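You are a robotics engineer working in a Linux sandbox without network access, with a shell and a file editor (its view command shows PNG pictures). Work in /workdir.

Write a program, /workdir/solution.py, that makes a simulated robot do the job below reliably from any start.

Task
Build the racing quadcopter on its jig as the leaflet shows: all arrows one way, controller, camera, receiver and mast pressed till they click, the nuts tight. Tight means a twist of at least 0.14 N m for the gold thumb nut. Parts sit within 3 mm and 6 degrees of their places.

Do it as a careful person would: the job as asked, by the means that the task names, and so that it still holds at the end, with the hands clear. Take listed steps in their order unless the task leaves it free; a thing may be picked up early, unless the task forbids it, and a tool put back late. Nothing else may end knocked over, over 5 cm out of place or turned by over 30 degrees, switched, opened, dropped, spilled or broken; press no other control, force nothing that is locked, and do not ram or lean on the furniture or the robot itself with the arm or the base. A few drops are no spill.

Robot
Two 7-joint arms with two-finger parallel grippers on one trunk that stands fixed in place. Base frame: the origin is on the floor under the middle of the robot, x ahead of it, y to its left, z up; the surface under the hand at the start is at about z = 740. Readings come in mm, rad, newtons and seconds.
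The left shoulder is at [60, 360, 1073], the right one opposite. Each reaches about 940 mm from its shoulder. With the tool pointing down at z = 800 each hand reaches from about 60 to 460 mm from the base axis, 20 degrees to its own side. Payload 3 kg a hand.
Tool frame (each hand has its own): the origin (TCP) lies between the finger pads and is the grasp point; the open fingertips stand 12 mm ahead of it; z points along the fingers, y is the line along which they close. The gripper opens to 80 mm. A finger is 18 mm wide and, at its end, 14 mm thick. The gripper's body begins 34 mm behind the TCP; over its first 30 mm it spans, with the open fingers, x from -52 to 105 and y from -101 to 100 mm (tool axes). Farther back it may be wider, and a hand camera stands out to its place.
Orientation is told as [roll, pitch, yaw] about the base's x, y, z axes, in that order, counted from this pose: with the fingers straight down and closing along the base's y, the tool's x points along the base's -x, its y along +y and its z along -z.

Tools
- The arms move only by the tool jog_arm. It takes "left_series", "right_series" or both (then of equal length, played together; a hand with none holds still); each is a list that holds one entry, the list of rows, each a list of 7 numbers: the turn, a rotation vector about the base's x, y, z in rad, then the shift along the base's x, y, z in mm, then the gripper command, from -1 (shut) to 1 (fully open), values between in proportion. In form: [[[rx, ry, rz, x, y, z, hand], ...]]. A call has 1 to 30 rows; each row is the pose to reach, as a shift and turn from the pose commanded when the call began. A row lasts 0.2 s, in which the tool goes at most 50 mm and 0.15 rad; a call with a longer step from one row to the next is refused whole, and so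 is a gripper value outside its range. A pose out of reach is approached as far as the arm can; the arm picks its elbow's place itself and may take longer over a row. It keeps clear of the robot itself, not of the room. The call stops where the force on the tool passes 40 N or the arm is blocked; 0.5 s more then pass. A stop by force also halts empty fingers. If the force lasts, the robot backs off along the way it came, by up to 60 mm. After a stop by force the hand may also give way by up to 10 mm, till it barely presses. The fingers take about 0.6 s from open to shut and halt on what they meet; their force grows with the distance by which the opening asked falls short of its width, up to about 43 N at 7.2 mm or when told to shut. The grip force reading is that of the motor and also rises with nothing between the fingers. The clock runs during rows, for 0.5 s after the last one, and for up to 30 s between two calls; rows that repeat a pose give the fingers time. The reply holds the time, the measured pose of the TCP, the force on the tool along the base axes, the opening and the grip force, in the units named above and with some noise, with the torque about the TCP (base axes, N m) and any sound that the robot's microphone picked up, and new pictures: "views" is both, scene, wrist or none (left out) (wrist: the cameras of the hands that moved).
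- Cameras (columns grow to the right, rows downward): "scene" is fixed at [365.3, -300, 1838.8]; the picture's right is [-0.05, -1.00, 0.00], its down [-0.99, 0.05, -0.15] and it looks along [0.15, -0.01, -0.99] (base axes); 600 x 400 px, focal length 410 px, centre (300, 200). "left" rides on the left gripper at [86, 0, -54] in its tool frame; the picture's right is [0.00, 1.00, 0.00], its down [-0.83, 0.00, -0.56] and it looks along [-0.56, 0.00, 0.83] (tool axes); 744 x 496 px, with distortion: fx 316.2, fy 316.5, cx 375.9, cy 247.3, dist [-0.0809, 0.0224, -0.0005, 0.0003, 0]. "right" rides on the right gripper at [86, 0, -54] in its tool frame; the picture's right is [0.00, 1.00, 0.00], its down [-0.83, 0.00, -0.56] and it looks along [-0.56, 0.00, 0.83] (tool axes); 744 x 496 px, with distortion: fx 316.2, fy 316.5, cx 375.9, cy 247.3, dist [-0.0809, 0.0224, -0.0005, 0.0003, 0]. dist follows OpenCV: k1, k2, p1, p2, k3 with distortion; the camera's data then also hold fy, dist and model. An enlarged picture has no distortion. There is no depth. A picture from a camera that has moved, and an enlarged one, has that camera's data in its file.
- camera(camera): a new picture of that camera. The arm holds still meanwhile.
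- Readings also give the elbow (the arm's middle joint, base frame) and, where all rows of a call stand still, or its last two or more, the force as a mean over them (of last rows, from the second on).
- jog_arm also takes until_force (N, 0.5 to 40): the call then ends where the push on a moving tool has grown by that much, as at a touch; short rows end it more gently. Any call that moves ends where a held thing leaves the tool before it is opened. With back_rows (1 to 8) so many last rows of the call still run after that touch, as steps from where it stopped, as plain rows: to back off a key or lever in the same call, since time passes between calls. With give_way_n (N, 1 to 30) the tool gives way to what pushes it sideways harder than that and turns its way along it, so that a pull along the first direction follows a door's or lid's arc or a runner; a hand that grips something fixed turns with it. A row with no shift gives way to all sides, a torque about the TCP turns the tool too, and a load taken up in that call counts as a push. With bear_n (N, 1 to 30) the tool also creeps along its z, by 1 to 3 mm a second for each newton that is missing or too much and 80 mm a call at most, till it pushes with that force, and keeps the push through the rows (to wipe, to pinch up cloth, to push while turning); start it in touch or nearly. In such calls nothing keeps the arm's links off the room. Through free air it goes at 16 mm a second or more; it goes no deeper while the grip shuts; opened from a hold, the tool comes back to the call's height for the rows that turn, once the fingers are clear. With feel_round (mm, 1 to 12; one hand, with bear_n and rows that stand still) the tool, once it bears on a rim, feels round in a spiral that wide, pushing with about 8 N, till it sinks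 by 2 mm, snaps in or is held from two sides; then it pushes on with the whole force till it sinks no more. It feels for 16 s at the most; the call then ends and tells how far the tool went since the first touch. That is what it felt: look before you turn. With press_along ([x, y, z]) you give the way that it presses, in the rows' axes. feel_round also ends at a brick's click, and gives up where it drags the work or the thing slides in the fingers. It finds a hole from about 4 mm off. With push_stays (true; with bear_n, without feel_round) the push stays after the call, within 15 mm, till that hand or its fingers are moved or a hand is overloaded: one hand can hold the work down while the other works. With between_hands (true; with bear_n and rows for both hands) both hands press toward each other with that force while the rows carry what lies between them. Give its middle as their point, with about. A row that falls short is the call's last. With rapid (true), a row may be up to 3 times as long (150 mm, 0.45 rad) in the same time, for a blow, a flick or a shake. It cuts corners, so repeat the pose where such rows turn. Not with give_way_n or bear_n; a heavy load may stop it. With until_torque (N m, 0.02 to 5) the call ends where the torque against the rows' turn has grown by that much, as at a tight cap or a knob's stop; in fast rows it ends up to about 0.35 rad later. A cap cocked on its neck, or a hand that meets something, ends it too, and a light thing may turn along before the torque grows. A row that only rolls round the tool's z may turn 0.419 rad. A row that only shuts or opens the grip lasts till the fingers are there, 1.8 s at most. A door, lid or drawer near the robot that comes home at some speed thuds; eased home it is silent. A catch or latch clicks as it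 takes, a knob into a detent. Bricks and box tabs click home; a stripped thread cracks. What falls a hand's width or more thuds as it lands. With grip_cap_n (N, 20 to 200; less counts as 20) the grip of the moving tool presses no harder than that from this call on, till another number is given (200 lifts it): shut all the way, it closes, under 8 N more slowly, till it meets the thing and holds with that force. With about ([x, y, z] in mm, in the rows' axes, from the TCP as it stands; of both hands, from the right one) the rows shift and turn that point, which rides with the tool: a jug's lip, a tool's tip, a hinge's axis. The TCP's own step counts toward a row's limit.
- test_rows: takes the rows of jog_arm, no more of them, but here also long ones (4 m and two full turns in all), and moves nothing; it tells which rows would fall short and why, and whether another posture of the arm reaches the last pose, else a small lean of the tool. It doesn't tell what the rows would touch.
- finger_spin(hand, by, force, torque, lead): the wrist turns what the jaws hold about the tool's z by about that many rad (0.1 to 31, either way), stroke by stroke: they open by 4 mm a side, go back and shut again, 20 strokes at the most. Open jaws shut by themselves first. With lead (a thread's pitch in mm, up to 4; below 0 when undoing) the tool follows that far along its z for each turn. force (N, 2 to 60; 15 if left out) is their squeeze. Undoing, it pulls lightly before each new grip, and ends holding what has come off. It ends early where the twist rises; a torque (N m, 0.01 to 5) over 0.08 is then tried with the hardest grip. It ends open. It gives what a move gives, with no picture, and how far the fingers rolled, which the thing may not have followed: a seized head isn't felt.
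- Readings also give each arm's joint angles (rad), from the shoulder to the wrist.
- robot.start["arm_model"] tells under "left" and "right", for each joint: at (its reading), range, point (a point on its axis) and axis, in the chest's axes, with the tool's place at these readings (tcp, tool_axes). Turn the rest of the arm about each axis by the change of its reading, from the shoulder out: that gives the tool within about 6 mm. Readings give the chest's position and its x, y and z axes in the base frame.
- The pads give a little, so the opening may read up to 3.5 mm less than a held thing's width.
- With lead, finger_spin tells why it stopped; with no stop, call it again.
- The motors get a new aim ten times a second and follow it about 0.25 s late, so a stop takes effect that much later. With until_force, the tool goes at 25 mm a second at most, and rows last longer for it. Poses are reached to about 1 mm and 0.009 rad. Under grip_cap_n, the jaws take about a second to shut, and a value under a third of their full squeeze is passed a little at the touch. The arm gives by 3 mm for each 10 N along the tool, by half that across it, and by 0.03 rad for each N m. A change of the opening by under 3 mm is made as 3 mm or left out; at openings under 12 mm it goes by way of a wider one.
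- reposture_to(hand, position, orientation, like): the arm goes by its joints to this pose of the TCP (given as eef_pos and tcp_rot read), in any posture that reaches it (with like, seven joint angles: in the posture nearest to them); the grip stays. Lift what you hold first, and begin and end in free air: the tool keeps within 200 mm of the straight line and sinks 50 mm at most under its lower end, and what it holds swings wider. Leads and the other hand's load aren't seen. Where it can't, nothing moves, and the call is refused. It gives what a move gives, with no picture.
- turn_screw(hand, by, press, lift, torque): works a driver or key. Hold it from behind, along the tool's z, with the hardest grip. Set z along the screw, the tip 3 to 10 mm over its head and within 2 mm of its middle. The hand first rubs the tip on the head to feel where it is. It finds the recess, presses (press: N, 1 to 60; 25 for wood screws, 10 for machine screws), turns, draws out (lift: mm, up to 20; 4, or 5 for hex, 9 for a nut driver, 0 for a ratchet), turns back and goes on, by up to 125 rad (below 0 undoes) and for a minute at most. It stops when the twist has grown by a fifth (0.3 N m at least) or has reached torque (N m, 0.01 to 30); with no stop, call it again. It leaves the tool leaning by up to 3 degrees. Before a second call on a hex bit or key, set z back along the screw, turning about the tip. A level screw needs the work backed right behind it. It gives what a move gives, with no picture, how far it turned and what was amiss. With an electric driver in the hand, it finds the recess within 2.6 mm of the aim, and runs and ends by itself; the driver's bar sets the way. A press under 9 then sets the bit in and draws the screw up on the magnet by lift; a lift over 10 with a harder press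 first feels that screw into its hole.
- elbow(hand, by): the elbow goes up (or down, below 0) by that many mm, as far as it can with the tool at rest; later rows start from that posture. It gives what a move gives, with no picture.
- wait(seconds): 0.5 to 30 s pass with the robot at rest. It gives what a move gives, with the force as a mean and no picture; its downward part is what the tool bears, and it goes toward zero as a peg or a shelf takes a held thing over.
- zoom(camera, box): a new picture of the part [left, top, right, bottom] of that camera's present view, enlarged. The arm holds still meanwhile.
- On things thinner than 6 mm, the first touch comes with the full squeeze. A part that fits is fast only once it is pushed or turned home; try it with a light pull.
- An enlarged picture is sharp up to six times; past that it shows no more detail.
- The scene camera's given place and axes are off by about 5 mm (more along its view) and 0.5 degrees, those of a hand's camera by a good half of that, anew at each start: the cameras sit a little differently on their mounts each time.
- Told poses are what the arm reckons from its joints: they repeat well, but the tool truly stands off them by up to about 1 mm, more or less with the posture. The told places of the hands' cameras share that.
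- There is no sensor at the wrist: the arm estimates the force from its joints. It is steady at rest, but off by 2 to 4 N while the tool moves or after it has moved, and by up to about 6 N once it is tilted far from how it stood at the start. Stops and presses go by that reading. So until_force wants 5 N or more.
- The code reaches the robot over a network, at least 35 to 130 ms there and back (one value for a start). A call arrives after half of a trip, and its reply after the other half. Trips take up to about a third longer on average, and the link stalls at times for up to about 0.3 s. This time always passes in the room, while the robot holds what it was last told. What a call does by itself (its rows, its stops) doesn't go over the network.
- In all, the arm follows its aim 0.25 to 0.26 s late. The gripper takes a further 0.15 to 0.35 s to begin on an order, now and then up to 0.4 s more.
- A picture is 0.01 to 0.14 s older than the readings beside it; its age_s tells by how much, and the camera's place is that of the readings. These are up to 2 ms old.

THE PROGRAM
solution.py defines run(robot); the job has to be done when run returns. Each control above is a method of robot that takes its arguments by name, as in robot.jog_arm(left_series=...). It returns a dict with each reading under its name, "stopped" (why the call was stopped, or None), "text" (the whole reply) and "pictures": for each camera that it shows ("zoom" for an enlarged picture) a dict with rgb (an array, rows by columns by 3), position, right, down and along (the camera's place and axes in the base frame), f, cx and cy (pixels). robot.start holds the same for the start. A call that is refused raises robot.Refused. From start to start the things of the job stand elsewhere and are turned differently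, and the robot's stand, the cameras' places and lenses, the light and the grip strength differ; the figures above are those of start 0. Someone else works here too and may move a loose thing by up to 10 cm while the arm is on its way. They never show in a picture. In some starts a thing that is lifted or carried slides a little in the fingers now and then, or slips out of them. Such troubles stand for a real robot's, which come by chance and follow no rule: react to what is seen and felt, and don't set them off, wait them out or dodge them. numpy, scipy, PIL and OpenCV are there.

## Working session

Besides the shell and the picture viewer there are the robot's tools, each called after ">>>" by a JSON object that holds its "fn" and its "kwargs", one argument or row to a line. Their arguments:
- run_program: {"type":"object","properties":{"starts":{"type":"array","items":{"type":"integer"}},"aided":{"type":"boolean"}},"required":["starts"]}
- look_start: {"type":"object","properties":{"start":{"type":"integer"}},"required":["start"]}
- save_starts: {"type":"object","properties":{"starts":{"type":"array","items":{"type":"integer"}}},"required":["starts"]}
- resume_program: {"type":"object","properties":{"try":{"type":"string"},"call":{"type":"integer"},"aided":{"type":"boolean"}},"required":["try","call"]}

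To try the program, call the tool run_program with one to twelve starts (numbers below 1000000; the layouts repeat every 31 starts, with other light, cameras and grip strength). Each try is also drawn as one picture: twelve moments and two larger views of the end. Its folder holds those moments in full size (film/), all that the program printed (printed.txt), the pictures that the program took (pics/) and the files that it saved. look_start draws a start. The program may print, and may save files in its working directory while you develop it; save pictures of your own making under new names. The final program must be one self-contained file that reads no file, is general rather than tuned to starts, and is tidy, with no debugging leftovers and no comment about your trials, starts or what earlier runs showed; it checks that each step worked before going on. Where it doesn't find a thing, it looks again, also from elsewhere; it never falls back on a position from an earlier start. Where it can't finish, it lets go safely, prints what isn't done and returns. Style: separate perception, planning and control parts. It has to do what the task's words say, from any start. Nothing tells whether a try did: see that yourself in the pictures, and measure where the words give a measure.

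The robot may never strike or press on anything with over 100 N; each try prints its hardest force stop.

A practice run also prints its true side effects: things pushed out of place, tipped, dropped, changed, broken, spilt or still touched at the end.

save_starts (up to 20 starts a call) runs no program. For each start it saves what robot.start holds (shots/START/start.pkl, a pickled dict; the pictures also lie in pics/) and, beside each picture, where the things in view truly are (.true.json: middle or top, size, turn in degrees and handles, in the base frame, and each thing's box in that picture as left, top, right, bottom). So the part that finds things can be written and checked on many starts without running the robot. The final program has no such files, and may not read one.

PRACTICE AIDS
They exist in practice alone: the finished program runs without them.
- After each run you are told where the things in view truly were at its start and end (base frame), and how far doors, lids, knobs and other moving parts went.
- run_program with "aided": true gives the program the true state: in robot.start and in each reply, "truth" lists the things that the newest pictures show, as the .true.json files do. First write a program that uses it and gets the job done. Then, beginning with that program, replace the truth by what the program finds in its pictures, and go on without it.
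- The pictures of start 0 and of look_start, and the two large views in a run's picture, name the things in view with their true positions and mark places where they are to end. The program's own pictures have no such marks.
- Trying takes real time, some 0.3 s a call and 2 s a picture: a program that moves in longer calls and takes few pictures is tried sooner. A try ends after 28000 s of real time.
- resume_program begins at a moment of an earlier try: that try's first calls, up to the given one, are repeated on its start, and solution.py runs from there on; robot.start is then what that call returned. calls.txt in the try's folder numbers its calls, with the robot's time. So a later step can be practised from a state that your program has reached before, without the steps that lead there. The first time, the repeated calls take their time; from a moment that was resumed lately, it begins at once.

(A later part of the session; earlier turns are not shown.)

```bash
cd /workdir && cat src/i_grasp.py src/j_tactics.py
```

```text
# =====================================================================================
# Planning, part 3: grasps, ways to let go, and strokes that draw a far part nearer
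# =====================================================================================

Grasp = namedtuple("Grasp", "pose opening pinch firm roomy cost")
Release = namedtuple("Release", "turns cost pose rest")
Stroke = namedtuple("Stroke", "start pull cost")
LEANS = np.array([0, 15, -15, 28, -26, -34, 40, 49, 55]) * DEG  # about the closing line; above zero the camera goes up
LEAN_AT_RELEASE = {"standoff": 9 * DEG, "mast": 9 * DEG, "nut": 15 * DEG, "camera": 20 * DEG, "receiver": 20 * DEG,
                   "controller": 30 * DEG, "power board": 30 * DEG}
HOES = ("orange arm", "white arm")
STROKE_TURNS, STROKE_SLOPES = range(-45, 46, 5), np.array([38, 32, 26, 21, 17]) * DEG
EASY_STRETCH = 688.0


def strain(stretch):
    return max(0.0, stretch - EASY_STRETCH) / 10


def tool_frame(across, ahead):
    pose = np.eye(4)
    ahead = unit(ahead - (ahead @ across) * across)
    pose[:3, :3] = np.c_[cross(across, ahead), across, ahead]
    return pose


def pinch_poses(pose, pinch):
    """Each way to set the fingers at this pinch of a part: the tool's pose, its lean, whether it is square on, and
    the slope of the line between the two faces."""
    point, upright = apply(pose, pinch.point), pose[2, 2] > 0.85
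    lines = np.outer((1, -1), unit(np.array(pinch.axis, float))) if pinch.axis else at_height(circle(0, 0, 1, 24), 0)
    for across in lines @ pose[:3, :3].T:
        if abs(across[2]) > (0.45 if pinch.axis or upright else 0.14):
            continue
        if upright:
            yield shift(*point) @ tool_frame(across, -pose[:3, 2]) @ shift(z=pinch.sink - 12), 0.0, True, across[2]
        for closing in [unit(across * [1, 1, 0])] * int(abs(across[2]) < 0.27) + [across] * int(abs(across[2]) > 0.14):
            for lean in LEANS[int(pose[2, 2] > 0.9995):]:
                inset = shift(4.5 * np.clip(lean / 0.5, -1, 1), 0, pinch.sink * (1 - 0.3 * abs(lean)) - 12)
                yield shift(*point) @ tool_frame(closing, -UP) @ turn(y=lean) @ inset, lean, False, across[2]


def skew_pinches(thing):
    """Pinches along every level line through a small part that is not round from above."""
    if thing.shape.radius > 45 or thing.kind in ROUND and abs(thing.pose[2, 2]) > 0.7:
        return []
    middle = np.r_[thing.shape.solids[0].middle[:2], thing.shape.middle[2]]
    points, pinches = part_points(thing.kind) - middle, []
    for line in at_height(circle(0, 0, 1, 24)[:12], 0):
        along, aside = np.array([line, cross(UP, line)]) @ thing.pose[:3, :3]
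        extent = points[np.abs(points @ aside) < 11] @ along
        point = middle + along * (extent.max() + extent.min()) / 2
        pinches.append(Pinch(tuple(point), tuple(along), np.ptp(extent), 5, 0.8, 2.5, True))
    return pinches


def grasps(world, thing, things, pinches):
    """The grasps at these pinches of a part at which the hand touches none of these things, cheapest first."""
    found, spare = [], 0 if "plate" in thing.kind else 1
    for pinch in pinches:
        options = list(pinch_poses(thing.pose, pinch))
        if not options:
            continue
        poses = np.array([option[0] for option in options])
        slants = np.array([option[3] for option in options]) - poses[:, 2, 1]
        limit = (apply(thing.pose, pinch.point)[2] - placed(poses, PAD[PAD[:, 1] == 0])[..., 2].min(1)
                 - np.abs(slants) * pinch.width / 2 - pinch.least + 1e-6)
        misses = world.misses_at(thing, pinch)
        shut = np.maximum(finger_rise(world, poses, pinch.width, things) + spare, palm_rise(world, poses, things + [thing]))
        todo = np.flatnonzero(shut < limit)
        for play, price in ((13, 0.0), (7.5, 0.5)):
            opening = min(pinch.width + play, FULLY_OPEN)
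            if not len(todo):
                break
            rise = np.maximum(shut[todo], finger_rise(world, poses[todo], opening, things + [thing]) + spare).clip(0)
            fits = rise < limit[todo]
            chosen, rise, todo = todo[fits], rise[fits], todo[~fits]
            if not len(chosen):
                continue
            final = poses[chosen].copy()
            final[:, 2, 3] += rise
            palm = placed(final, PALM_POINTS[::3])
            roomy = palm_rise(world, final, things, ROOMY) < 0
            price = price + 0.5 * (finger_rise(world, final, opening, things, WIDE) > 1) + 0.5 * ~roomy
            price = price + 1.5 * ((world.clutter_at(palm) > palm[..., 2]).sum(1) > 2)
            for pose, index, room, extra in zip(final, chosen, roomy, price + rise / 8 + 1.5 * misses):
                _, lean, square, _ = options[index]
                firm = square and pinch.cost < 1 and misses < 2
                found.append(Grasp(pose, opening, pinch, firm, room, pinch.cost + abs(lean) * 1.5 + extra))
    return sorted(found, key=lambda grasp: grasp.cost)


def load_of(thing, tool, pinch):
    """The load as the fingers leave it when they shut at that pinch: square between their pads."""
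    hold = inverse(tool) @ thing.pose
    point = apply(hold, pinch.point)
    if pinch.axis:
        line = hold[:3, :3] @ unit(np.array(pinch.axis, float))
        spin = cross(line * np.sign(line[1]), ACROSS) * ([0, 0, 1] if "plate" in thing.kind else 1)
    else:
        spin = cross(hold[:3, 2], hold[:3, 2] * [1, 0, 1])
    hold = shift(*point * [1, 0, 1]) @ turn(*spin) @ shift(*-point) @ hold
    if thing.kind == "standoff" and hold[2, 2] > 0:  # its two ends are alike
        hold = hold @ shift(z=30) @ turn(x=np.pi)
    return Load(thing, hold, pinch)


def seat_options(world, seat, load):
    """The ways to bring a part to its seat, as (cost, tool pose, opening at which to let go), cheapest first."""
    spins = np.linspace(0, 2 * np.pi, 24, endpoint=False) if seat.kind in ROUND else [0]
    poses = np.array([world.jig.pose @ seat.pose @ turn(z=spin) @ inverse(load.hold) for spin in spins])
    things, width = world.fixed() + world.to_come(seat), load.pinch.width
    shut, options = hand_rise(world, poses, width, things), {}
    for play, price in ((5, 1.0), (8, 0.4), (13, 0.0)):
        opening = min(width + play, FULLY_OPEN)
        rise = np.maximum(shut, finger_rise(world, poses, opening, things))
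        price = price + 0.5 * (finger_rise(world, poses, opening, things, WIDE) > 0.5)
        options.update({k: (price[k], poses[k], opening) for k in np.flatnonzero(rise < 0.6)})
    return sorted(options.values(), key=lambda option: option[0])


@functools.cache
def turns_to_upright(kind):
    """For each rest of a part, how many times it has to be set down anew until it stands upright."""
    ups = [rest[2, :3] for rest in rests(kind)]
    lines = [unit(np.array(pinch.axis or ALONG, float)) for pinch in PINCHES[kind]]
    counts = [0] + [4] * (len(ups) - 1)
    for _, (a, b) in itertools.product(range(3), itertools.permutations(range(len(ups)), 2)):
        if ups[a] @ ups[b] > -0.3 and any(abs(line @ ups[a]) < 0.3 and abs(line @ ups[b]) < 0.3 for line in lines):
            counts[a] = min(counts[a], counts[b] + 1)
    return counts


def opening_for(load):
    return min(load.pinch.width + 9, FULLY_OPEN)


def releases(level, load):
    """The ways to set the load down at the origin of a bare table, best first. A skew load keeps its side down."""
    kind, found = load.thing.kind, []
    hand = np.vstack([finger_points(opening_for(load))[::2], PALM_POINTS[::3]])
    margins = np.where(hand[:, 2] < -33, 3.0, 0.2)
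    for number, rest in enumerate(rests(kind)):
        if kind in ROUND and number:
            down = inverse(load.hold)[:2, 2]
            rest = rest @ turn(z=np.arctan2(-rest[2, 1], -rest[2, 0]) - np.arctan2(down[1], down[0]))
        tool = rest @ inverse(load.hold)
        if abs(tool[2, 1]) > 0.45 or load.pinch.skew and number != rest_of(kind, load.thing.pose):
            continue
        for lean in np.arange(0, LEAN_AT_RELEASE.get(kind, 6 * DEG) + 1e-6, 3 * DEG):
            pose = turn(*tool[:3, 1] * lean * np.sign(cross(tool[:3, 2], -UP) @ tool[:3, 1])) @ rest
            pose = raised(pose, -lowest(load.thing.shape, pose))
            drop = max(0.0, (margins - apply(pose @ inverse(load.hold), hand)[:, 2]).max())
            if drop < (2.5 if load.thing.shape.radius < 50 else 7) and (pose @ inverse(load.hold))[2, 2] < -0.35:
                found.append(Release(turns_to_upright(kind)[number], 4 * lean + drop / 3, raised(pose, level + drop), raised(rest, level)))
                break
    return sorted(found, key=lambda release: release[:2])


def free_spots(world, thing, shoulders, avoid):
    """Places on the bare table, within easy reach from these shoulders, that have room for a part; best first."""
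    jig, pitch = world.jig.middle, 5.0
    places = np.stack(np.mgrid[jig[0] - 340:jig[0] + 150:pitch, jig[1] - 420:jig[1] + 520:pitch], -1)
    taken = world.heights(places, WIDE, world.others(thing)) > world.level + 1
    taken |= world.clutter_at(places) > world.level + 1
    taken |= (np.abs(places - jig[:2]) < np.abs(world.jig.high - jig)[:2] + 15).all(-1)
    room = distance_transform_edt(np.pad(~taken, 1))[1:-1, 1:-1] * pitch
    reach = np.array([norm(places - shoulder[:2]) for shoulder in shoulders])
    cost = (-np.minimum(room - 0.8 * thing.shape.radius, 40) / 12 + np.maximum(reach.max(0) - 660, 0) / 30 + np.maximum(420 - reach.min(0), 0) / 30
            + norm(places - thing.middle[:2]) / 600 + norm(places - jig[:2]) / 400)
    for out, distance in world.walls:
        cost += np.maximum(130 - distance + places @ out[:2], 0) / 30
    for other in avoid:
        cost += np.maximum(150 + thing.shape.radius / 2 - norm(places - other.middle[:2]), 0) / 15
    cost[(room < min(thing.shape.radius, 34) + 4) | (reach.max(0) > 780)] = np.inf
    spots = []
    while len(spots) < 16 and np.isfinite(cost.min()):
        spots.append(places[np.unravel_index(cost.argmin(), cost.shape)])
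        cost[norm(places - spots[-1]) < 35] = np.inf
    return spots


def is_hoe(load):
    """Whether a motor arm is held by its motor so that its bar slopes away from the hand."""
    bar = -load.hold[:3, 0]
    return load.thing.kind in HOES and bar[2] > 0.4 and abs(bar[1]) < 0.55 and inverse(load.hold)[0, 3] > 80


@functools.cache
def hoe_loads():
    """The best ways of holding a motor arm to draw things with."""
    hoe = Thing(HOES[0], np.eye(4), 0.0)
    poses = [pose for pose, lean, _, _ in pinch_poses(hoe.pose, MOTOR_PINCH) if round(lean / DEG) in (-34, 49, 55)]
    return list(filter(is_hoe, (load_of(hoe, pose, MOTOR_PINCH) for pose in poses)))


def hoe_poses(target, bearing):
    """Poses of a motor arm whose end dips behind a part, for a pull about that way, as (cost, pose, its turn from there)."""
    points, tip = apply(target.pose, part_points(target.kind)), SHAPES[HOES[0]].corners[:, 0].min()
    aims = [apply(target.pose, pinch.point) for pinch in PINCHES[target.kind] if pinch.cost < 1]
    offsets = (0, 9, -9) if 25 < target.shape.radius < 50 else (0,)
    for aim, aside, offset in itertools.product(aims[:3 if target.shape.radius > 50 else 1], STROKE_TURNS, offsets):
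        frame = flat(*aim[:2], target.low[2], bearing + aside * DEG) @ shift(y=offset)
        band = apply(inverse(frame), points)
        band = band[np.abs(band[:, 1]) < 9]
        top = band[:, 2].max()
        for slope, height in itertools.product(STROKE_SLOPES, {max(top - dip, min(2.5, top / 2)) for dip in (4, 9, 50)}):
            behind = (band[:, 0] - np.maximum(band[:, 2] + 2 - height, 0) / np.tan(slope)).min() - 2.5
            cost = abs(aside) / 40 + abs(offset) / 18 - 3 * slope + 8 / max(top - height, 3)
            yield cost, frame @ shift(behind, 0, height) @ turn(y=-slope) @ shift(-tip), aside


def strokes(world, load, target, arm, things):
    """The ways to lower the bar's end behind a far part and to draw that toward the arm's shoulder, cheapest first."""
    bearing, points = np.arctan2(*(arm.shoulder - target.middle)[1::-1]), apply(target.pose, part_points(target.kind))
    bar, distances, pulls, options = apply(load.hold, part_points(load.thing.kind)), np.arange(8, 121, 8), {}, []
    for aside in STROKE_TURNS:
        way = turn(z=bearing + aside * DEG)[:3, 0]
        free = world.heights(points[:, :2] + distances[:, None, None] * way[:2], WIDE, things).max(1) < target.low[2] + 2
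        pulls[aside] = way * (distances[np.cumprod(free) > 0].max(initial=6) - 6)
    for cost, pose, aside in hoe_poses(target, bearing):
        start = pose @ inverse(load.hold)
        stretch = arm.stretch(start)
        for veer in {0, np.clip(aside, -20, 20)} if stretch < WRIST_REACH else ():
            pull = pulls[aside - veer]
            options += [Stroke(start, pull, cost + strain(stretch) + abs(veer) / 30 - norm(pull) / 40)] * int(norm(pull) > 35)

    def clear(tools):
        return (hand_rise(world, tools, load.pinch.width, things, WIDE) < -2) & (world.rise(placed(tools, bar), WIDE, things) < -1)

    options.sort(key=lambda stroke: stroke.cost)
    for batch in (options[first:first + 40] for first in range(0, len(options), 40)):
        for start, pull, cost in itertools.compress(batch, clear(np.array([stroke.start for stroke in batch]))):
            pull = pull * np.cumprod(clear(np.array([shift(*pull * k / 11) @ start for k in range(1, 12)]))).sum() / 11
            if norm(pull) > 35 and hand_rise(world, start[None], load.pinch.width, [target], WIDE)[0] < -2:
                yield Stroke(start, pull, cost)
# =====================================================================================
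# Planning, part 4: what to do next with a part.
# A goal is what the part is wanted for: a seat to fill, or a far part to draw nearer with it.
# =====================================================================================

Move = namedtuple("Move", "side grasp direct")  # direct: in this grasp the part can serve its goal at once


def turn_between(start, end):
    return norm(step_between(start, end)[3:])


class Tactics:
    def __init__(self, world, planners):
        self.world, self.planners, self.verdicts = world, planners, {}

    def nearest_side(self, thing):
        return min(self.planners, key=lambda side: norm(thing.middle - self.planners[side].arm.shoulder))

    def side_for(self, goal):
        return self.nearest_side(goal) if isinstance(goal, Thing) else "right"

    def last_seat(self, thing):
        return self.world.open_seats(thing.kind)[-1]

    def strain(self, side, pose):
        return strain(self.planners[side].arm.stretch(pose))

    def easy(self, side, grasp):
        return grasp.roomy and self.strain(side, grasp.pose) == 0

    def can_take(self, side, grasp):
        """Whether the arm gets to the grasp, to the place above it, and to the place from which it looks at it."""
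        planner = self.planners[side]
        if not planner.reaches(grasp.pose):
            return False
        poses = planner.viewpoint(grasp.pose), planner.hover(grasp.pose, FULLY_OPEN, None)
        return poses[0] is not None and planner.reaches(*poses, grasp.pose)

    def all_grasps(self, thing, things):
        """Pairs of side and grasp that are not plainly too far; the skew ones come last."""
        for pinches in (PINCHES[thing.kind], skew_pinches(thing)):
            for grasp, side in itertools.product(grasps(self.world, thing, things, pinches), ("right", "left")):
                if self.planners[side].arm.stretch(grasp.pose) < WRIST_REACH:
                    yield side, grasp

    def seat_poses(self, seat, load, start):
        """The (tool pose, opening to let go) pairs with which the right hand can seat the load, best first."""
        options = seat_options(self.world, seat, load)
        options.sort(key=lambda option: option[0] + 0.1 * turn_between(start, option[1]) + 0.15 * abs(heading_of(option[1])))
        return ((pose, opening) for _, pose, opening in options if self.planners["right"].reaches(pose))

    def strokes(self, target, load, things):
        """The strokes on a far part that the nearer arm can make with this load, best first."""
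        planner = self.planners[self.nearest_side(target)]
        for start, pull, cost in itertools.islice(strokes(self.world, load, target, planner.arm, things), 40):
            if planner.reaches(start, raised(start, 40)):
                pulls = (pull, pull * min(1, 45 / norm(pull)))
                yield from itertools.islice(
                    (Stroke(start, pull, cost) for pull in pulls if planner.reaches(start, shift(*pull) @ start)), 1)

    def least_stroke_cost(self, target):
        """What the best stroke on a far part would cost, however the motor arm had to be held for it."""
        case = "stroke", len(self.world.fixed()), *np.round(np.ravel([thing.middle for thing in [target] + self.world.loose()
                                                                     if thing.kind not in HOES]) / 4)
        if case not in self.verdicts:
            things = self.world.others(target, *self.world.loose(*HOES))
            firsts = [next(self.strokes(target, load, things), None) for load in hoe_loads()]
            self.verdicts[case] = min((stroke.cost for stroke in firsts if stroke), default=np.inf)
        return self.verdicts[case]

    def serves(self, thing, grasp, goal):
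        load = load_of(thing, grasp.pose, grasp.pinch)
        if isinstance(goal, Thing):
            stroke = is_hoe(load) and next(self.strokes(goal, load, self.world.others(thing, goal)), None)
            return stroke and stroke.cost < self.least_stroke_cost(goal) + 1.5
        return grasp.firm and any(self.seat_poses(goal, load, grasp.pose))

    def first_release(self, thing, grasp):
        load = load_of(thing, grasp.pose, grasp.pinch)
        return next(iter(releases(self.world.level, load)), None)

    def promising(self, thing, goal, things):
        """Whether a part that lay there could next be used for the goal, or at least be turned toward upright."""
        side, turns = self.side_for(goal), turns_to_upright(thing.kind)[rest_of(thing.kind, thing.pose)]
        for grasp in grasps(self.world, thing, things, PINCHES[thing.kind]):
            if self.easy(side, grasp):
                release = turns and self.first_release(thing, grasp)
                useful = release and release.turns < turns if turns else self.serves(thing, grasp, goal)
                if useful and self.can_take(side, grasp):
                    return True
        return False

    def set_downs(self, side, load, start, goal, avoid=(), picky=True):
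        """Tool poses at which to let go of the load, each with the part's pose then; if picky, one nearer to its goal."""
        world, thing, planner = self.world, load.thing, self.planners[side]
        things = world.others(thing)
        later = things + ([] if isinstance(goal, Thing) else world.to_come(goal))
        spots = free_spots(world, thing, [planner.arm.shoulder, self.planners[self.side_for(goal)].arm.shoulder], avoid)
        for release, spot in itertools.product(releases(world.level, load)[:2], spots):
            ahead = heading_of(start) - heading_of(release.pose @ inverse(load.hold))
            frames = np.array([flat(*spot, 0, ahead + k * np.pi / 6) for k in sorted(range(-6, 6), key=abs)])
            tools, points = frames @ release.pose @ inverse(load.hold), placed(frames @ release.rest, part_points(thing.kind))
            free = world.heights(points[..., :2], ROOMY, things).max(1) < world.level + 1
            free &= (world.clutter_at(points) > world.level + 1).mean(1) < 0.1
            free &= hand_rise(world, tools, opening_for(load), things, WIDE) < 0.6
            usable = ((tool, frame @ release.rest) for frame, tool in zip(frames[free], tools[free])
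                      if self.strain(side, tool) == 0 and planner.reaches(tool, raised(tool, 80))
                      and (not picky or self.promising(Thing(thing.kind, frame @ release.rest, 2.0), goal, later)))
            yield from itertools.islice(usable, 2)

    def ways_to_be_rid_of(self, side, load, start, goal, avoid):
        """Set-downs that bring the load nearer to its goal, then any others, and last the place that it came from."""
        for picky in (True, False):
            yield from itertools.islice(self.set_downs(side, load, start, goal, avoid, picky), 4)
        tool = load.thing.pose @ inverse(load.hold)
        rise = max(0.0, hand_rise(self.world, tool[None], load.pinch.width, self.world.others(load.thing))[0])
        if rise < 6:
            yield raised(tool, rise), load.thing.pose

    def direct_moves(self, thing, goal, start):
        side, options = self.side_for(goal), grasps(self.world, thing, self.world.others(thing), PINCHES[thing.kind])
        for grasp in sorted(options, key=lambda grasp: self.effort(side, grasp, start)):
            if self.strain(side, grasp.pose) < 3 and self.serves(thing, grasp, goal) and self.can_take(side, grasp):
                yield Move(side, grasp, True)

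    def effort(self, side, grasp, start):
        return (grasp.cost + 0.25 * turn_between(start, grasp.pose) + 0.1 * abs(heading_of(grasp.pose))
                + self.strain(side, grasp.pose) + 0.3 * (side == "left"))

    def moves(self, thing, goal, at_once, starts):
        """The ways to take a part with the hands that stand at these starts, best first."""
        if at_once and self.side_for(goal) in starts:
            yield from self.direct_moves(thing, goal, starts[self.side_for(goal)])
        ranked = []
        for side, grasp in self.all_grasps(thing, self.world.others(thing)):
            release = side in starts and self.first_release(thing, grasp)
            if release:
                ranked.append((10 * release.turns + release.cost + self.effort(side, grasp, starts[side]), side, grasp))
        reachable = (entry for entry in sorted(ranked, key=lambda entry: entry[0]) if self.can_take(*entry[1:]))
        for _, side, grasp in itertools.islice(reachable, 12):
            load = load_of(thing, grasp.pose, grasp.pinch)
            if any(self.set_downs(side, load, grasp.pose, goal)):
                yield Move(side, grasp, False)

    def awkward(self, thing):
        """Whether a part would be hard to take, if it stayed where it is until its turn."""
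        place = thing.kind, *np.round(thing.middle / 4)
        if place not in self.verdicts:
            later = self.world.fixed() + self.world.to_come(self.last_seat(thing))
            self.verdicts[place] = not any(self.easy(side, grasp) and self.can_take(side, grasp)
                                           for side, grasp in self.all_grasps(thing, later))
        return self.verdicts[place]

    def fewest_in_the_way(self, thing, ways):
        """The loose parts that block that one of the ways which has the fewest; a way is a test for one part."""
        near = [other for other in self.world.loose() if other is not thing and norm(other.middle - thing.middle) < 330]
        return min(([other for other in near if blocks(other)] for blocks in itertools.islice(ways, 25)), key=len, default=None)

    def pinch_blockers(self, thing):
        """The loose parts that keep the hands from a part; None if no hand would reach it even without them."""
        return self.fewest_in_the_way(thing, (
            lambda other, grasp=grasp: hand_rise(self.world, grasp.pose[None], grasp.opening, [other])[0] > 0.05
            for side, grasp in self.all_grasps(thing, self.world.fixed())
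            if self.planners[side].reaches(grasp.pose)))

    def stroke_blockers(self, target):
        """The loose parts that are in the way of drawing a far part nearer; None if it cannot be done anyhow."""
        def blocks(other, stroke, load):
            shares = np.linspace(0, min(1, 70 / norm(stroke.pull)), 8)[:, None, None]
            hand = np.vstack([apply(load.hold, part_points(load.thing.kind)), finger_points(load.pinch.width), PALM_POINTS])
            points = np.vstack([apply(target.pose, part_points(target.kind)) + UP, apply(stroke.start, hand)])
            points = points + shares * stroke.pull
            return (other.heights(points, WIDE + 2) > points[..., 2] - 3).any()

        options = [(stroke, load) for load in hoe_loads()
                   for stroke in itertools.islice(self.strokes(target, load, self.world.fixed()), 3)]
        options.sort(key=lambda option: option[0].cost)
        return self.fewest_in_the_way(target, (functools.partial(blocks, stroke=stroke, load=load) for stroke, load in options))
```

```bash
cd /workdir && cat src/k_hand.py src/l_rig.py
```

```text
# =====================================================================================
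# Control, part 1: an arm with its gripper and camera
# =====================================================================================

GRIP_CAP = 60.0  # above the full squeeze; it only makes the fingers shut more gently


def camera_pose(picture):
    pose = shift(*picture["position"])
    axes = np.array([picture["right"], picture["down"], picture["along"]]).T
    pose[:3, :3] = Rotation.from_matrix(axes).as_matrix()
    return pose


class Dropped(Exception):
    """The part has left the fingers."""


class Hand:
    """Moves count from the measured pose, so that each one also makes up for what the one before fell short."""

    def __init__(self, robot, side):
        self.robot, self.side, self.arm = robot, side, Arm(robot.start, side)
        self.opening, self.load, self.least_width, self.sounds = FULLY_OPEN, None, 0.0, ""
        self.read(robot.start)
        picture = robot.start["pictures"][side]
        self.mount = inverse(self.pose) @ camera_pose(picture)
        self.lens, self.neutral = View(picture, np.eye(4)), table_colour([picture["rgb"]])

    def read(self, reply):
        def reading(name):
            return np.array(reply[f"{self.side}_{name}"], float)

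        self.pose = np.eye(4)
        self.pose[:3, :3] = Rotation.from_euler("xyz", reading("tcp_rot")).as_matrix() @ TOOL_DOWN[:3, :3]
        self.pose[:3, 3] = reading("eef_pos")
        self.joints, self.width, self.force = reading("joint angles"), float(reading("width")), reading("force")
        self.stopped, self.sounds = reply["stopped"], self.sounds + str(reply.get("heard") or "")
        log.reply(self, reply)  #dev
        if self.load and self.width < self.least_width:
            raise Dropped

    def use(self, tool, **arguments):
        self.read(getattr(self.robot, tool)(hand=self.side, **arguments))

    def jog(self, steps, **options):
        """One call with these steps (a shift, then a turn) from the present aim. Returns why it stopped, or None."""
        grip = float(np.clip(2 * self.opening / FULLY_OPEN - 1, -1, 1))
        rows = [[float(number) for number in (*step[3:], *step[:3], grip)] for step in steps]
        log.call(self, rows, options)  #dev
        self.read(self.robot.jog_arm(**{f"{self.side}_series": [rows]}, **options))
        return self.stopped

    def follow(self, poses, **options):
        """Goes through the poses. Returns why it did not get to the last one, or None."""
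        poses = list(poses)
        while poses:
            poses = subdivided(self.pose, poses[0]) + poses[1:]
            steps = [step_between(self.pose, pose) for pose in poses[:30]]
            steps = list(itertools.takewhile(lambda step: norm(step[3:]) < 2.9, steps))
            if self.jog(steps, **options):
                return self.stopped
            miss, poses = step_between(self.pose, poses[len(steps) - 1]), poses[len(steps):]
            if norm(miss[:3]) > 15 or norm(miss[3:]) > 0.12:
                return "the arm fell short"
        return None

    def swing(self, pose, joints):
        """Goes by the joints to a pose and posture. Returns why it stopped, or None.

        With a load it goes in stages, as the arm would choose another posture to keep that from tilting on a long way.
        """
        stages = 1 + int(np.abs(joints - self.joints).max() / 1.0) * bool(self.load)
        way = np.linspace(self.joints, joints, stages + 1)[1:]
        return next(filter(None, map(self.reposture, [*self.arm.forward(way)[0][:-1], pose], way)), None)

    def reposture(self, pose, joints):
        orientation = Rotation.from_matrix((pose @ TOOL_DOWN)[:3, :3]).as_euler("xyz")
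        try:
            log.call(self, [np.r_[pose[:3, 3], joints]], "swing")  #dev
            self.use("reposture_to", position=pose[:3, 3].tolist(), orientation=orientation.tolist(), like=joints.tolist())
        except self.robot.Refused:
            log.say("refused", self.side, self.pose[:3, 3].round(), pose[:3, 3].round())  #dev
            way = np.linspace(self.joints, joints, 3 + int(np.abs(joints - self.joints).max() / 0.06))
            return self.follow([*self.arm.forward(way[1:-1])[0], pose])
        return self.stopped or ("the arm fell short" if norm((pose - self.pose)[:3, 3]) > 15 else None)

    def go(self, pose, **options):
        return self.follow(leg(self.pose, pose), **options)

    def creep(self, pose, stride, **options):
        """Goes straight to the pose in rows of about that length."""
        step = step_between(self.pose, pose)
        count = int(np.clip(np.ceil(max(norm(step[:3]) / stride, norm(step[3:]) / 0.05)), 1, 30))
        return self.jog([step * (k + 1) / count for k in range(count)], **options)

    def hold_still(self, rows=1):
        self.jog(np.zeros((rows, 6)))

    def touch(self, pose, stride, force, near):
        """Creeps toward the pose till the hand meets something, and returns whether it did.

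        The force reading wanders, so a stop that is not near the height expected counts only if it comes twice.
        """
        for _ in range(4):
            height = self.pose[2, 3]
            if not self.creep(pose, stride, until_force=force):
                return False
            if self.pose[2, 3] < near or self.pose[2, 3] > height - 0.4:
                break
        return True

    def grip(self, opening):
        """Moves the fingers; a stop by force halts them, so the order is then given again."""
        self.opening = opening
        for _ in range(3):
            if not self.jog(np.zeros((1, 6)), grip_cap_n=GRIP_CAP):
                break

    def look(self, around=None):
        """A picture; enlarged to show these points, if any are given."""
        camera = self.pose @ self.mount
        if around is None:
            picture = self.robot.camera(camera=self.side)["pictures"][self.side]
        else:
            pixels = np.clip(self.lens.pixels(apply(inverse(camera), around)), 0, self.lens.size)
            share = np.clip((np.ptp(pixels, axis=0) / self.lens.size).max(), 1 / 6, 0.999)
            half = share * self.lens.size / 2
            middle = np.clip((pixels.min(0) + pixels.max(0)) / 2, half, self.lens.size - half)
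            edges = np.r_[middle - half, middle + half].tolist()
            picture = self.robot.zoom(camera=self.side, box=edges)["pictures"]["zoom"]
        view = View(picture, camera, [(hand_shape(round(self.width)), self.pose)], self.neutral)
        log.view(self, view, picture)  #dev
        return view
# =====================================================================================
# Control, part 2: moving the arms about, and looking for things
# =====================================================================================

STATIONS = {  # for each round of looking: the camera's place from the jig, how steeply it looks down, and its turn
    "right": [[(-220, -230, 80, 0), (30, -240, 65, 0), (10, 0, 65, 0), (-220, 30, 80, 0)],
              [(-280, -120, 88, 0), (-100, -240, 75, -35), (90, -230, 58, -20), (-90, 60, 75, 20)]],
    "left": [[(-220, 390, 80, 0), (-110, 220, 68, 0), (10, 400, 65, 0)],
             [(-270, 280, 88, 0), (-100, 430, 75, -25), (70, 330, 58, 0)]]}


class Unfinished(Exception):
    """The job cannot go on."""


class OutOfReach(Unfinished):
    """There is no way to take a part, for now."""


class Rig:
    """The two arms. One works while the other one is parked, and an empty hand travels open."""

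    def __init__(self, robot, world):
        self.hands = {side: Hand(robot, side) for side in PARKS}
        left, right = (hand.arm for hand in self.hands.values())
        self.planners = {"left": Planner(world, left, right), "right": Planner(world, right, left)}
        self.working, self.knocks = self.hands["left"], 0

    def lift_clear(self, hand, least=0.0):
        planner = self.planners[hand.side]
        heights = [planner.hover(hand.pose, width, hand.load, least)[2, 3] - hand.pose[2, 3]
                   for width in ([hand.width] if hand.load else [hand.width, (hand.width + FULLY_OPEN) / 2, FULLY_OPEN])]
        if max(heights) > 0.5:
            hand.go(raised(hand.pose, max(heights)))

    def travel(self, hand, *poses):
        """Takes the hand to the first pose, in free air, in a stance that suits the others. Returns whether it got there."""
        if self.working not in (None, hand):
            self.park()
        self.working = hand
        self.lift_clear(hand)
        if not hand.load and hand.opening < FULLY_OPEN:
            hand.grip(FULLY_OPEN)
        stops = self.planners[hand.side].route(hand.pose, hand.joints, poses, hand.width, hand.load)
        stopped = stops and any(hand.swing(*stop) for stop in stops)
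        if stopped or not stops:  #dev
            log.say("travel", hand.side, stopped and hand.stopped or stopped or "no route", hand.pose[:3, 3].round(), poses[0][:3, 3].round())  #dev
        if stopped:
            self.knocks += "force" in (hand.stopped or "")
            hand.hold_still(3)
            hand.go(raised(hand.pose, 15))
            if self.knocks > 3:
                raise Unfinished("something that cannot be made out is in the hand's way")
        return bool(stops) and not stopped

    def park(self):
        hand = self.working
        for _ in range(3):
            if self.working is None or self.travel(hand, PARKS[hand.side]):
                self.working = None
                return
            hand.go(raised(hand.pose, 40))
        raise Unfinished(f"the {hand.side} arm finds no way back")


class Scout:
    """Takes pictures, and keeps the world up to date with them."""

    def __init__(self, rig, world):
        self.rig, self.world = rig, world

    def look_from(self, hand, place, elevation, yaw=0.0, leeway=180):
        """A picture from that place of the camera, or from so much nearer; None if the hand cannot get there."""
        planner, back = self.rig.planners[hand.side], unit((hand.arm.shoulder - place) * [1, 1, 0])
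        pose = turn(z=yaw) @ turn(y=elevation + np.arcsin((TOOL_DOWN @ hand.mount)[2, 2])) @ TOOL_DOWN
        for distance in range(0, leeway + 1, 20):
            pose[:3, 3] = place + distance * back - pose[:3, :3] @ hand.mount[:3, 3]
            if hand.arm.stretch(pose) < EASY_STRETCH and planner.reaches(pose):
                if planner.headroom([pose], FULLY_OPEN, None)[0] < 0 and self.rig.travel(hand, pose):
                    hand.hold_still()
                    return hand.look()
        return None

    def look_at(self, place, count=2):
        """Up to so many pictures of a place on the table, from different sides."""
        views, bearings = [], []
        tall = [thing for thing in self.world.things
                if thing.high[2] > place[2] + 35 and norm((thing.middle - place)[:2]) > thing.shape.radius / 2]
        for hand in sorted(self.rig.hands.values(),
                           key=lambda hand: norm((place - hand.arm.shoulder)[:2]) - 150 * (hand is self.rig.working)):
            ahead = np.arctan2(*(place - hand.arm.shoulder)[1::-1])
            for elevation, aside in itertools.product((68, 56, 44), (-20, 20, 0, -50, 50)):
                bearing = ahead + aside * DEG
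                eye = place - apply(turn(z=bearing) @ turn(y=elevation * DEG), (250, 0, 0))
                hidden = any(thing.shape.hides(apply(inverse(thing.pose), [place + 15 * UP]), apply(inverse(thing.pose), eye), 8)[0]
                             for thing in tall)
                if len(views) < count and not hidden and all(abs(bearing - other) > 0.3 for other in bearings):
                    view = self.look_from(hand, eye, elevation * DEG, bearing, 0)
                    views, bearings = (views + [view], bearings + [bearing]) if view else (views, bearings)
            if views:
                break
        return views

    def tour(self, hand, number):
        """Pictures of the hand's side of the table, each with the tool's pose."""
        shots = []
        for x, y, elevation, yaw in STATIONS[hand.side][number]:
            view = self.look_from(hand, self.world.jig.middle + [x, y, 330], elevation * DEG, yaw * DEG)
            shots += [(hand.pose, view)] if view else []
        return shots

    def find_jig(self):
        world, hand, views = self.world, self.rig.hands["right"], []
        ahead = hand.arm.shoulder * [1, 1, 0] + [440, 140, world.level + 340]
        world.jig = Thing("jig", shift(*ahead[:2] + [150, 0], world.level), 1.0)
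        for y in (0, 170, -130):
            views += filter(None, [self.look_from(hand, ahead + [0, y, 0], 65 * DEG)])
            entry = find_wooden("jig", views, world.level, world.jig.middle)
            log("jig", entry.pose[:3, 3], entry.score)  #dev
            if entry.score > 0.55:
                world.jig.put(entry.pose, 1.0)
                return world.things.append(world.jig)
        raise Unfinished("the jig is not to be seen")

    def survey(self):
        """Finds the jig, sets the cameras right by it and by the fingers, and then finds everything else."""
        world, hands, shots, finger_views = self.world, list(self.rig.hands.values()), [], []
        self.find_jig()
        for number, hand in enumerate(hands):
            own = self.tour(hand, 0)
            finger_views.append(mount_from_fingers(hand.look(apply(hand.pose, FINGERS.corners * 1.1)), hand.pose))
            hand.mount, hand.neutral = finger_views[-1].camera, table_colour([view.rgb for _, view in own])
            shots += [(number, tool, view) for tool, view in own]
        views = [view for _, _, view in shots]

        def remount():
            for number, tool, view in shots:
                view.camera, view.neutral, view.mask = tool @ hands[number].mount, hands[number].neutral, None

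        remount()
        pose = find_wooden("jig", views, world.level, world.jig.middle).pose
        (hands[0].mount, hands[1].mount), pose = calibrate([hand.mount for hand in hands], finger_views, shots, pose)
        world.jig.put(flat(*pose[:3, 3], yaw_of(pose)), 0.3)
        world.level = pose[2, 3]
        remount()
        find_everything(world, views)
        log("missing", KIT - Counter(thing.kind for thing in world.things), [(t.kind, t.middle.round()) for t in world.things if t.kind not in KIT], world.walls)  #dev
        for kind in self.missing_kinds():
            self.follow_hints(kind, 1)
        if self.missing_kinds():
            self.look_around(1)
        log.dump(world)  #dev

    def missing_kinds(self):
        return [kind for kind in SEARCH_ORDER if self.world.missing(kind)]

    def look_around(self, number):
        hands = sorted(self.rig.hands.values(), key=lambda hand: hand is not self.rig.working)
        self.take_stock([view for hand in hands for _, view in self.tour(hand, number)])

    def follow_hints(self, kind, wanted):
        """Takes a closer look at doubtful finds of a kind, as long as so many of it are missing."""
        for _ in range(3):
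            hint = max((hint for hint in self.world.hints if hint.kind == kind), key=lambda hint: hint.score, default=None)
            if hint and self.world.missing(kind) >= wanted:
                self.take_stock(self.look_at(apply(hint.pose, SHAPES[kind].middle)))
                self.world.hints = [other for other in self.world.hints if norm(other.pose[:3, 3] - hint.pose[:3, 3]) > 40]

    def search(self, kind, near=None):
        """Looks for a part until one more of its kind is known: round the place given, at doubtful finds, all over."""
        missing = self.world.missing(kind)
        if near is not None:
            top = self.world.heights(near[None, :2], ROOMY, [thing for thing in self.world.fixed() if thing.kind != "leaflet"])
            self.take_stock(self.look_at(np.r_[near[:2], min(top[0], self.world.level + 70)], 3))
        for number in (1, 0):
            self.follow_hints(kind, missing)
            if self.world.missing(kind) >= missing:
                self.look_around(number)
        self.follow_hints(kind, missing)

    def take_stock(self, views):
        """Forgets the parts that are no longer where they were, and looks for all that are missing."""
        gone = [thing for thing in self.world.loose() if missed_in(views, thing, self.world)]
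        self.world.things = self.world.others(*gone)
        log("stock", "gone", [thing.kind for thing in gone], "missing", self.missing_kinds())  #dev
        find_parts(self.world, views, self.missing_kinds(), tumbled=True)

    def find_again(self, thing, near):
        log("find again", thing.kind, near.round())  #dev
        self.world.things = self.world.others(thing)
        self.search(thing.kind, near)

    def review(self, thing):
        """Finds a part afresh from several sides; what was known of it stands if that neither shows nor rules it out."""
        world, missing, views = self.world, self.world.missing(thing.kind), self.look_at(thing.middle, 3)
        ruled_out = missed_in(views, thing, world)
        world.things.remove(thing)
        find_parts(world, views, [thing.kind], tumbled=True)
        log("review", thing.kind, ruled_out, world.missing(thing.kind) > missing)  #dev
        if world.missing(thing.kind) > missing and not ruled_out:
            world.things.append(Thing(thing.kind, thing.pose, SECOND_LOOK))

    def inspect(self, hand, thing):
        """Measures a part, and those beside it, from close by. Returns whether it is still there."""
        hand.hold_still()
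        view = hand.look(np.vstack([thing.middle + box(-38, 38, -38, 38, 0, 0), apply(thing.pose, thing.shape.corners * 1.15)]))
        pose, score = close_fit(self.world, thing, view)
        log("inspect", thing.kind, round(score, 2), step_between(thing.pose, pose) * [1, 1, 1, 57, 57, 57])  #dev
        if score < SURE:
            return False
        thing.put(pose, 0.4)
        for other in self.world.loose():
            if other is not thing and other.kind == thing.kind and overlap(thing.kind, pose, other.kind, other.pose):
                self.world.things.remove(other)
            elif other.doubt > 1 and norm(other.middle - thing.middle) < 60 + other.shape.radius:
                if view.sees(apply(other.pose, other.shape.points)).mean() > 0.7:
                    other_pose, score = close_fit(self.world, other, view)
                    if score > SURE + 0.1:
                        other.put(other_pose, 0.8)
        return True

    def measure_load(self, hand, view=None):
        """Measures how the part lies in the fingers, and returns whether that is much as it was thought to be.

        A part that cannot be made out counts as held askew.
        """
        load = hand.load
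        if load.pinch.skew:
            return True
        view = view or hand.look(apply(hand.pose @ load.hold, load.thing.shape.corners * 1.3))
        measured, score = held_fit(view, hand.pose, load)
        hand.load = measured if score > 0.4 else load._replace(pinch=load.pinch._replace(skew=True))
        points = part_points(load.thing.kind)
        return norm(apply(hand.load.hold, points) - apply(load.hold, points)).max() < 3 + load.thing.shape.radius / 25

    def finds_seated(self, hand, seat):
        """Whether a part shows on its seat, from where the hand is or else from farther off."""
        home = self.world.jig.pose @ seat.pose
        hand.hold_still()
        view = hand.look(apply(home, np.vstack([SHAPES[seat.kind].corners * 1.15, box(-35, 35, -35, 35, 0, 0)])))
        return is_seated(self.world, seat, view) or any(
            is_seated(self.world, seat, view) for view in self.look_at(apply(home, SHAPES[seat.kind].middle)))
```

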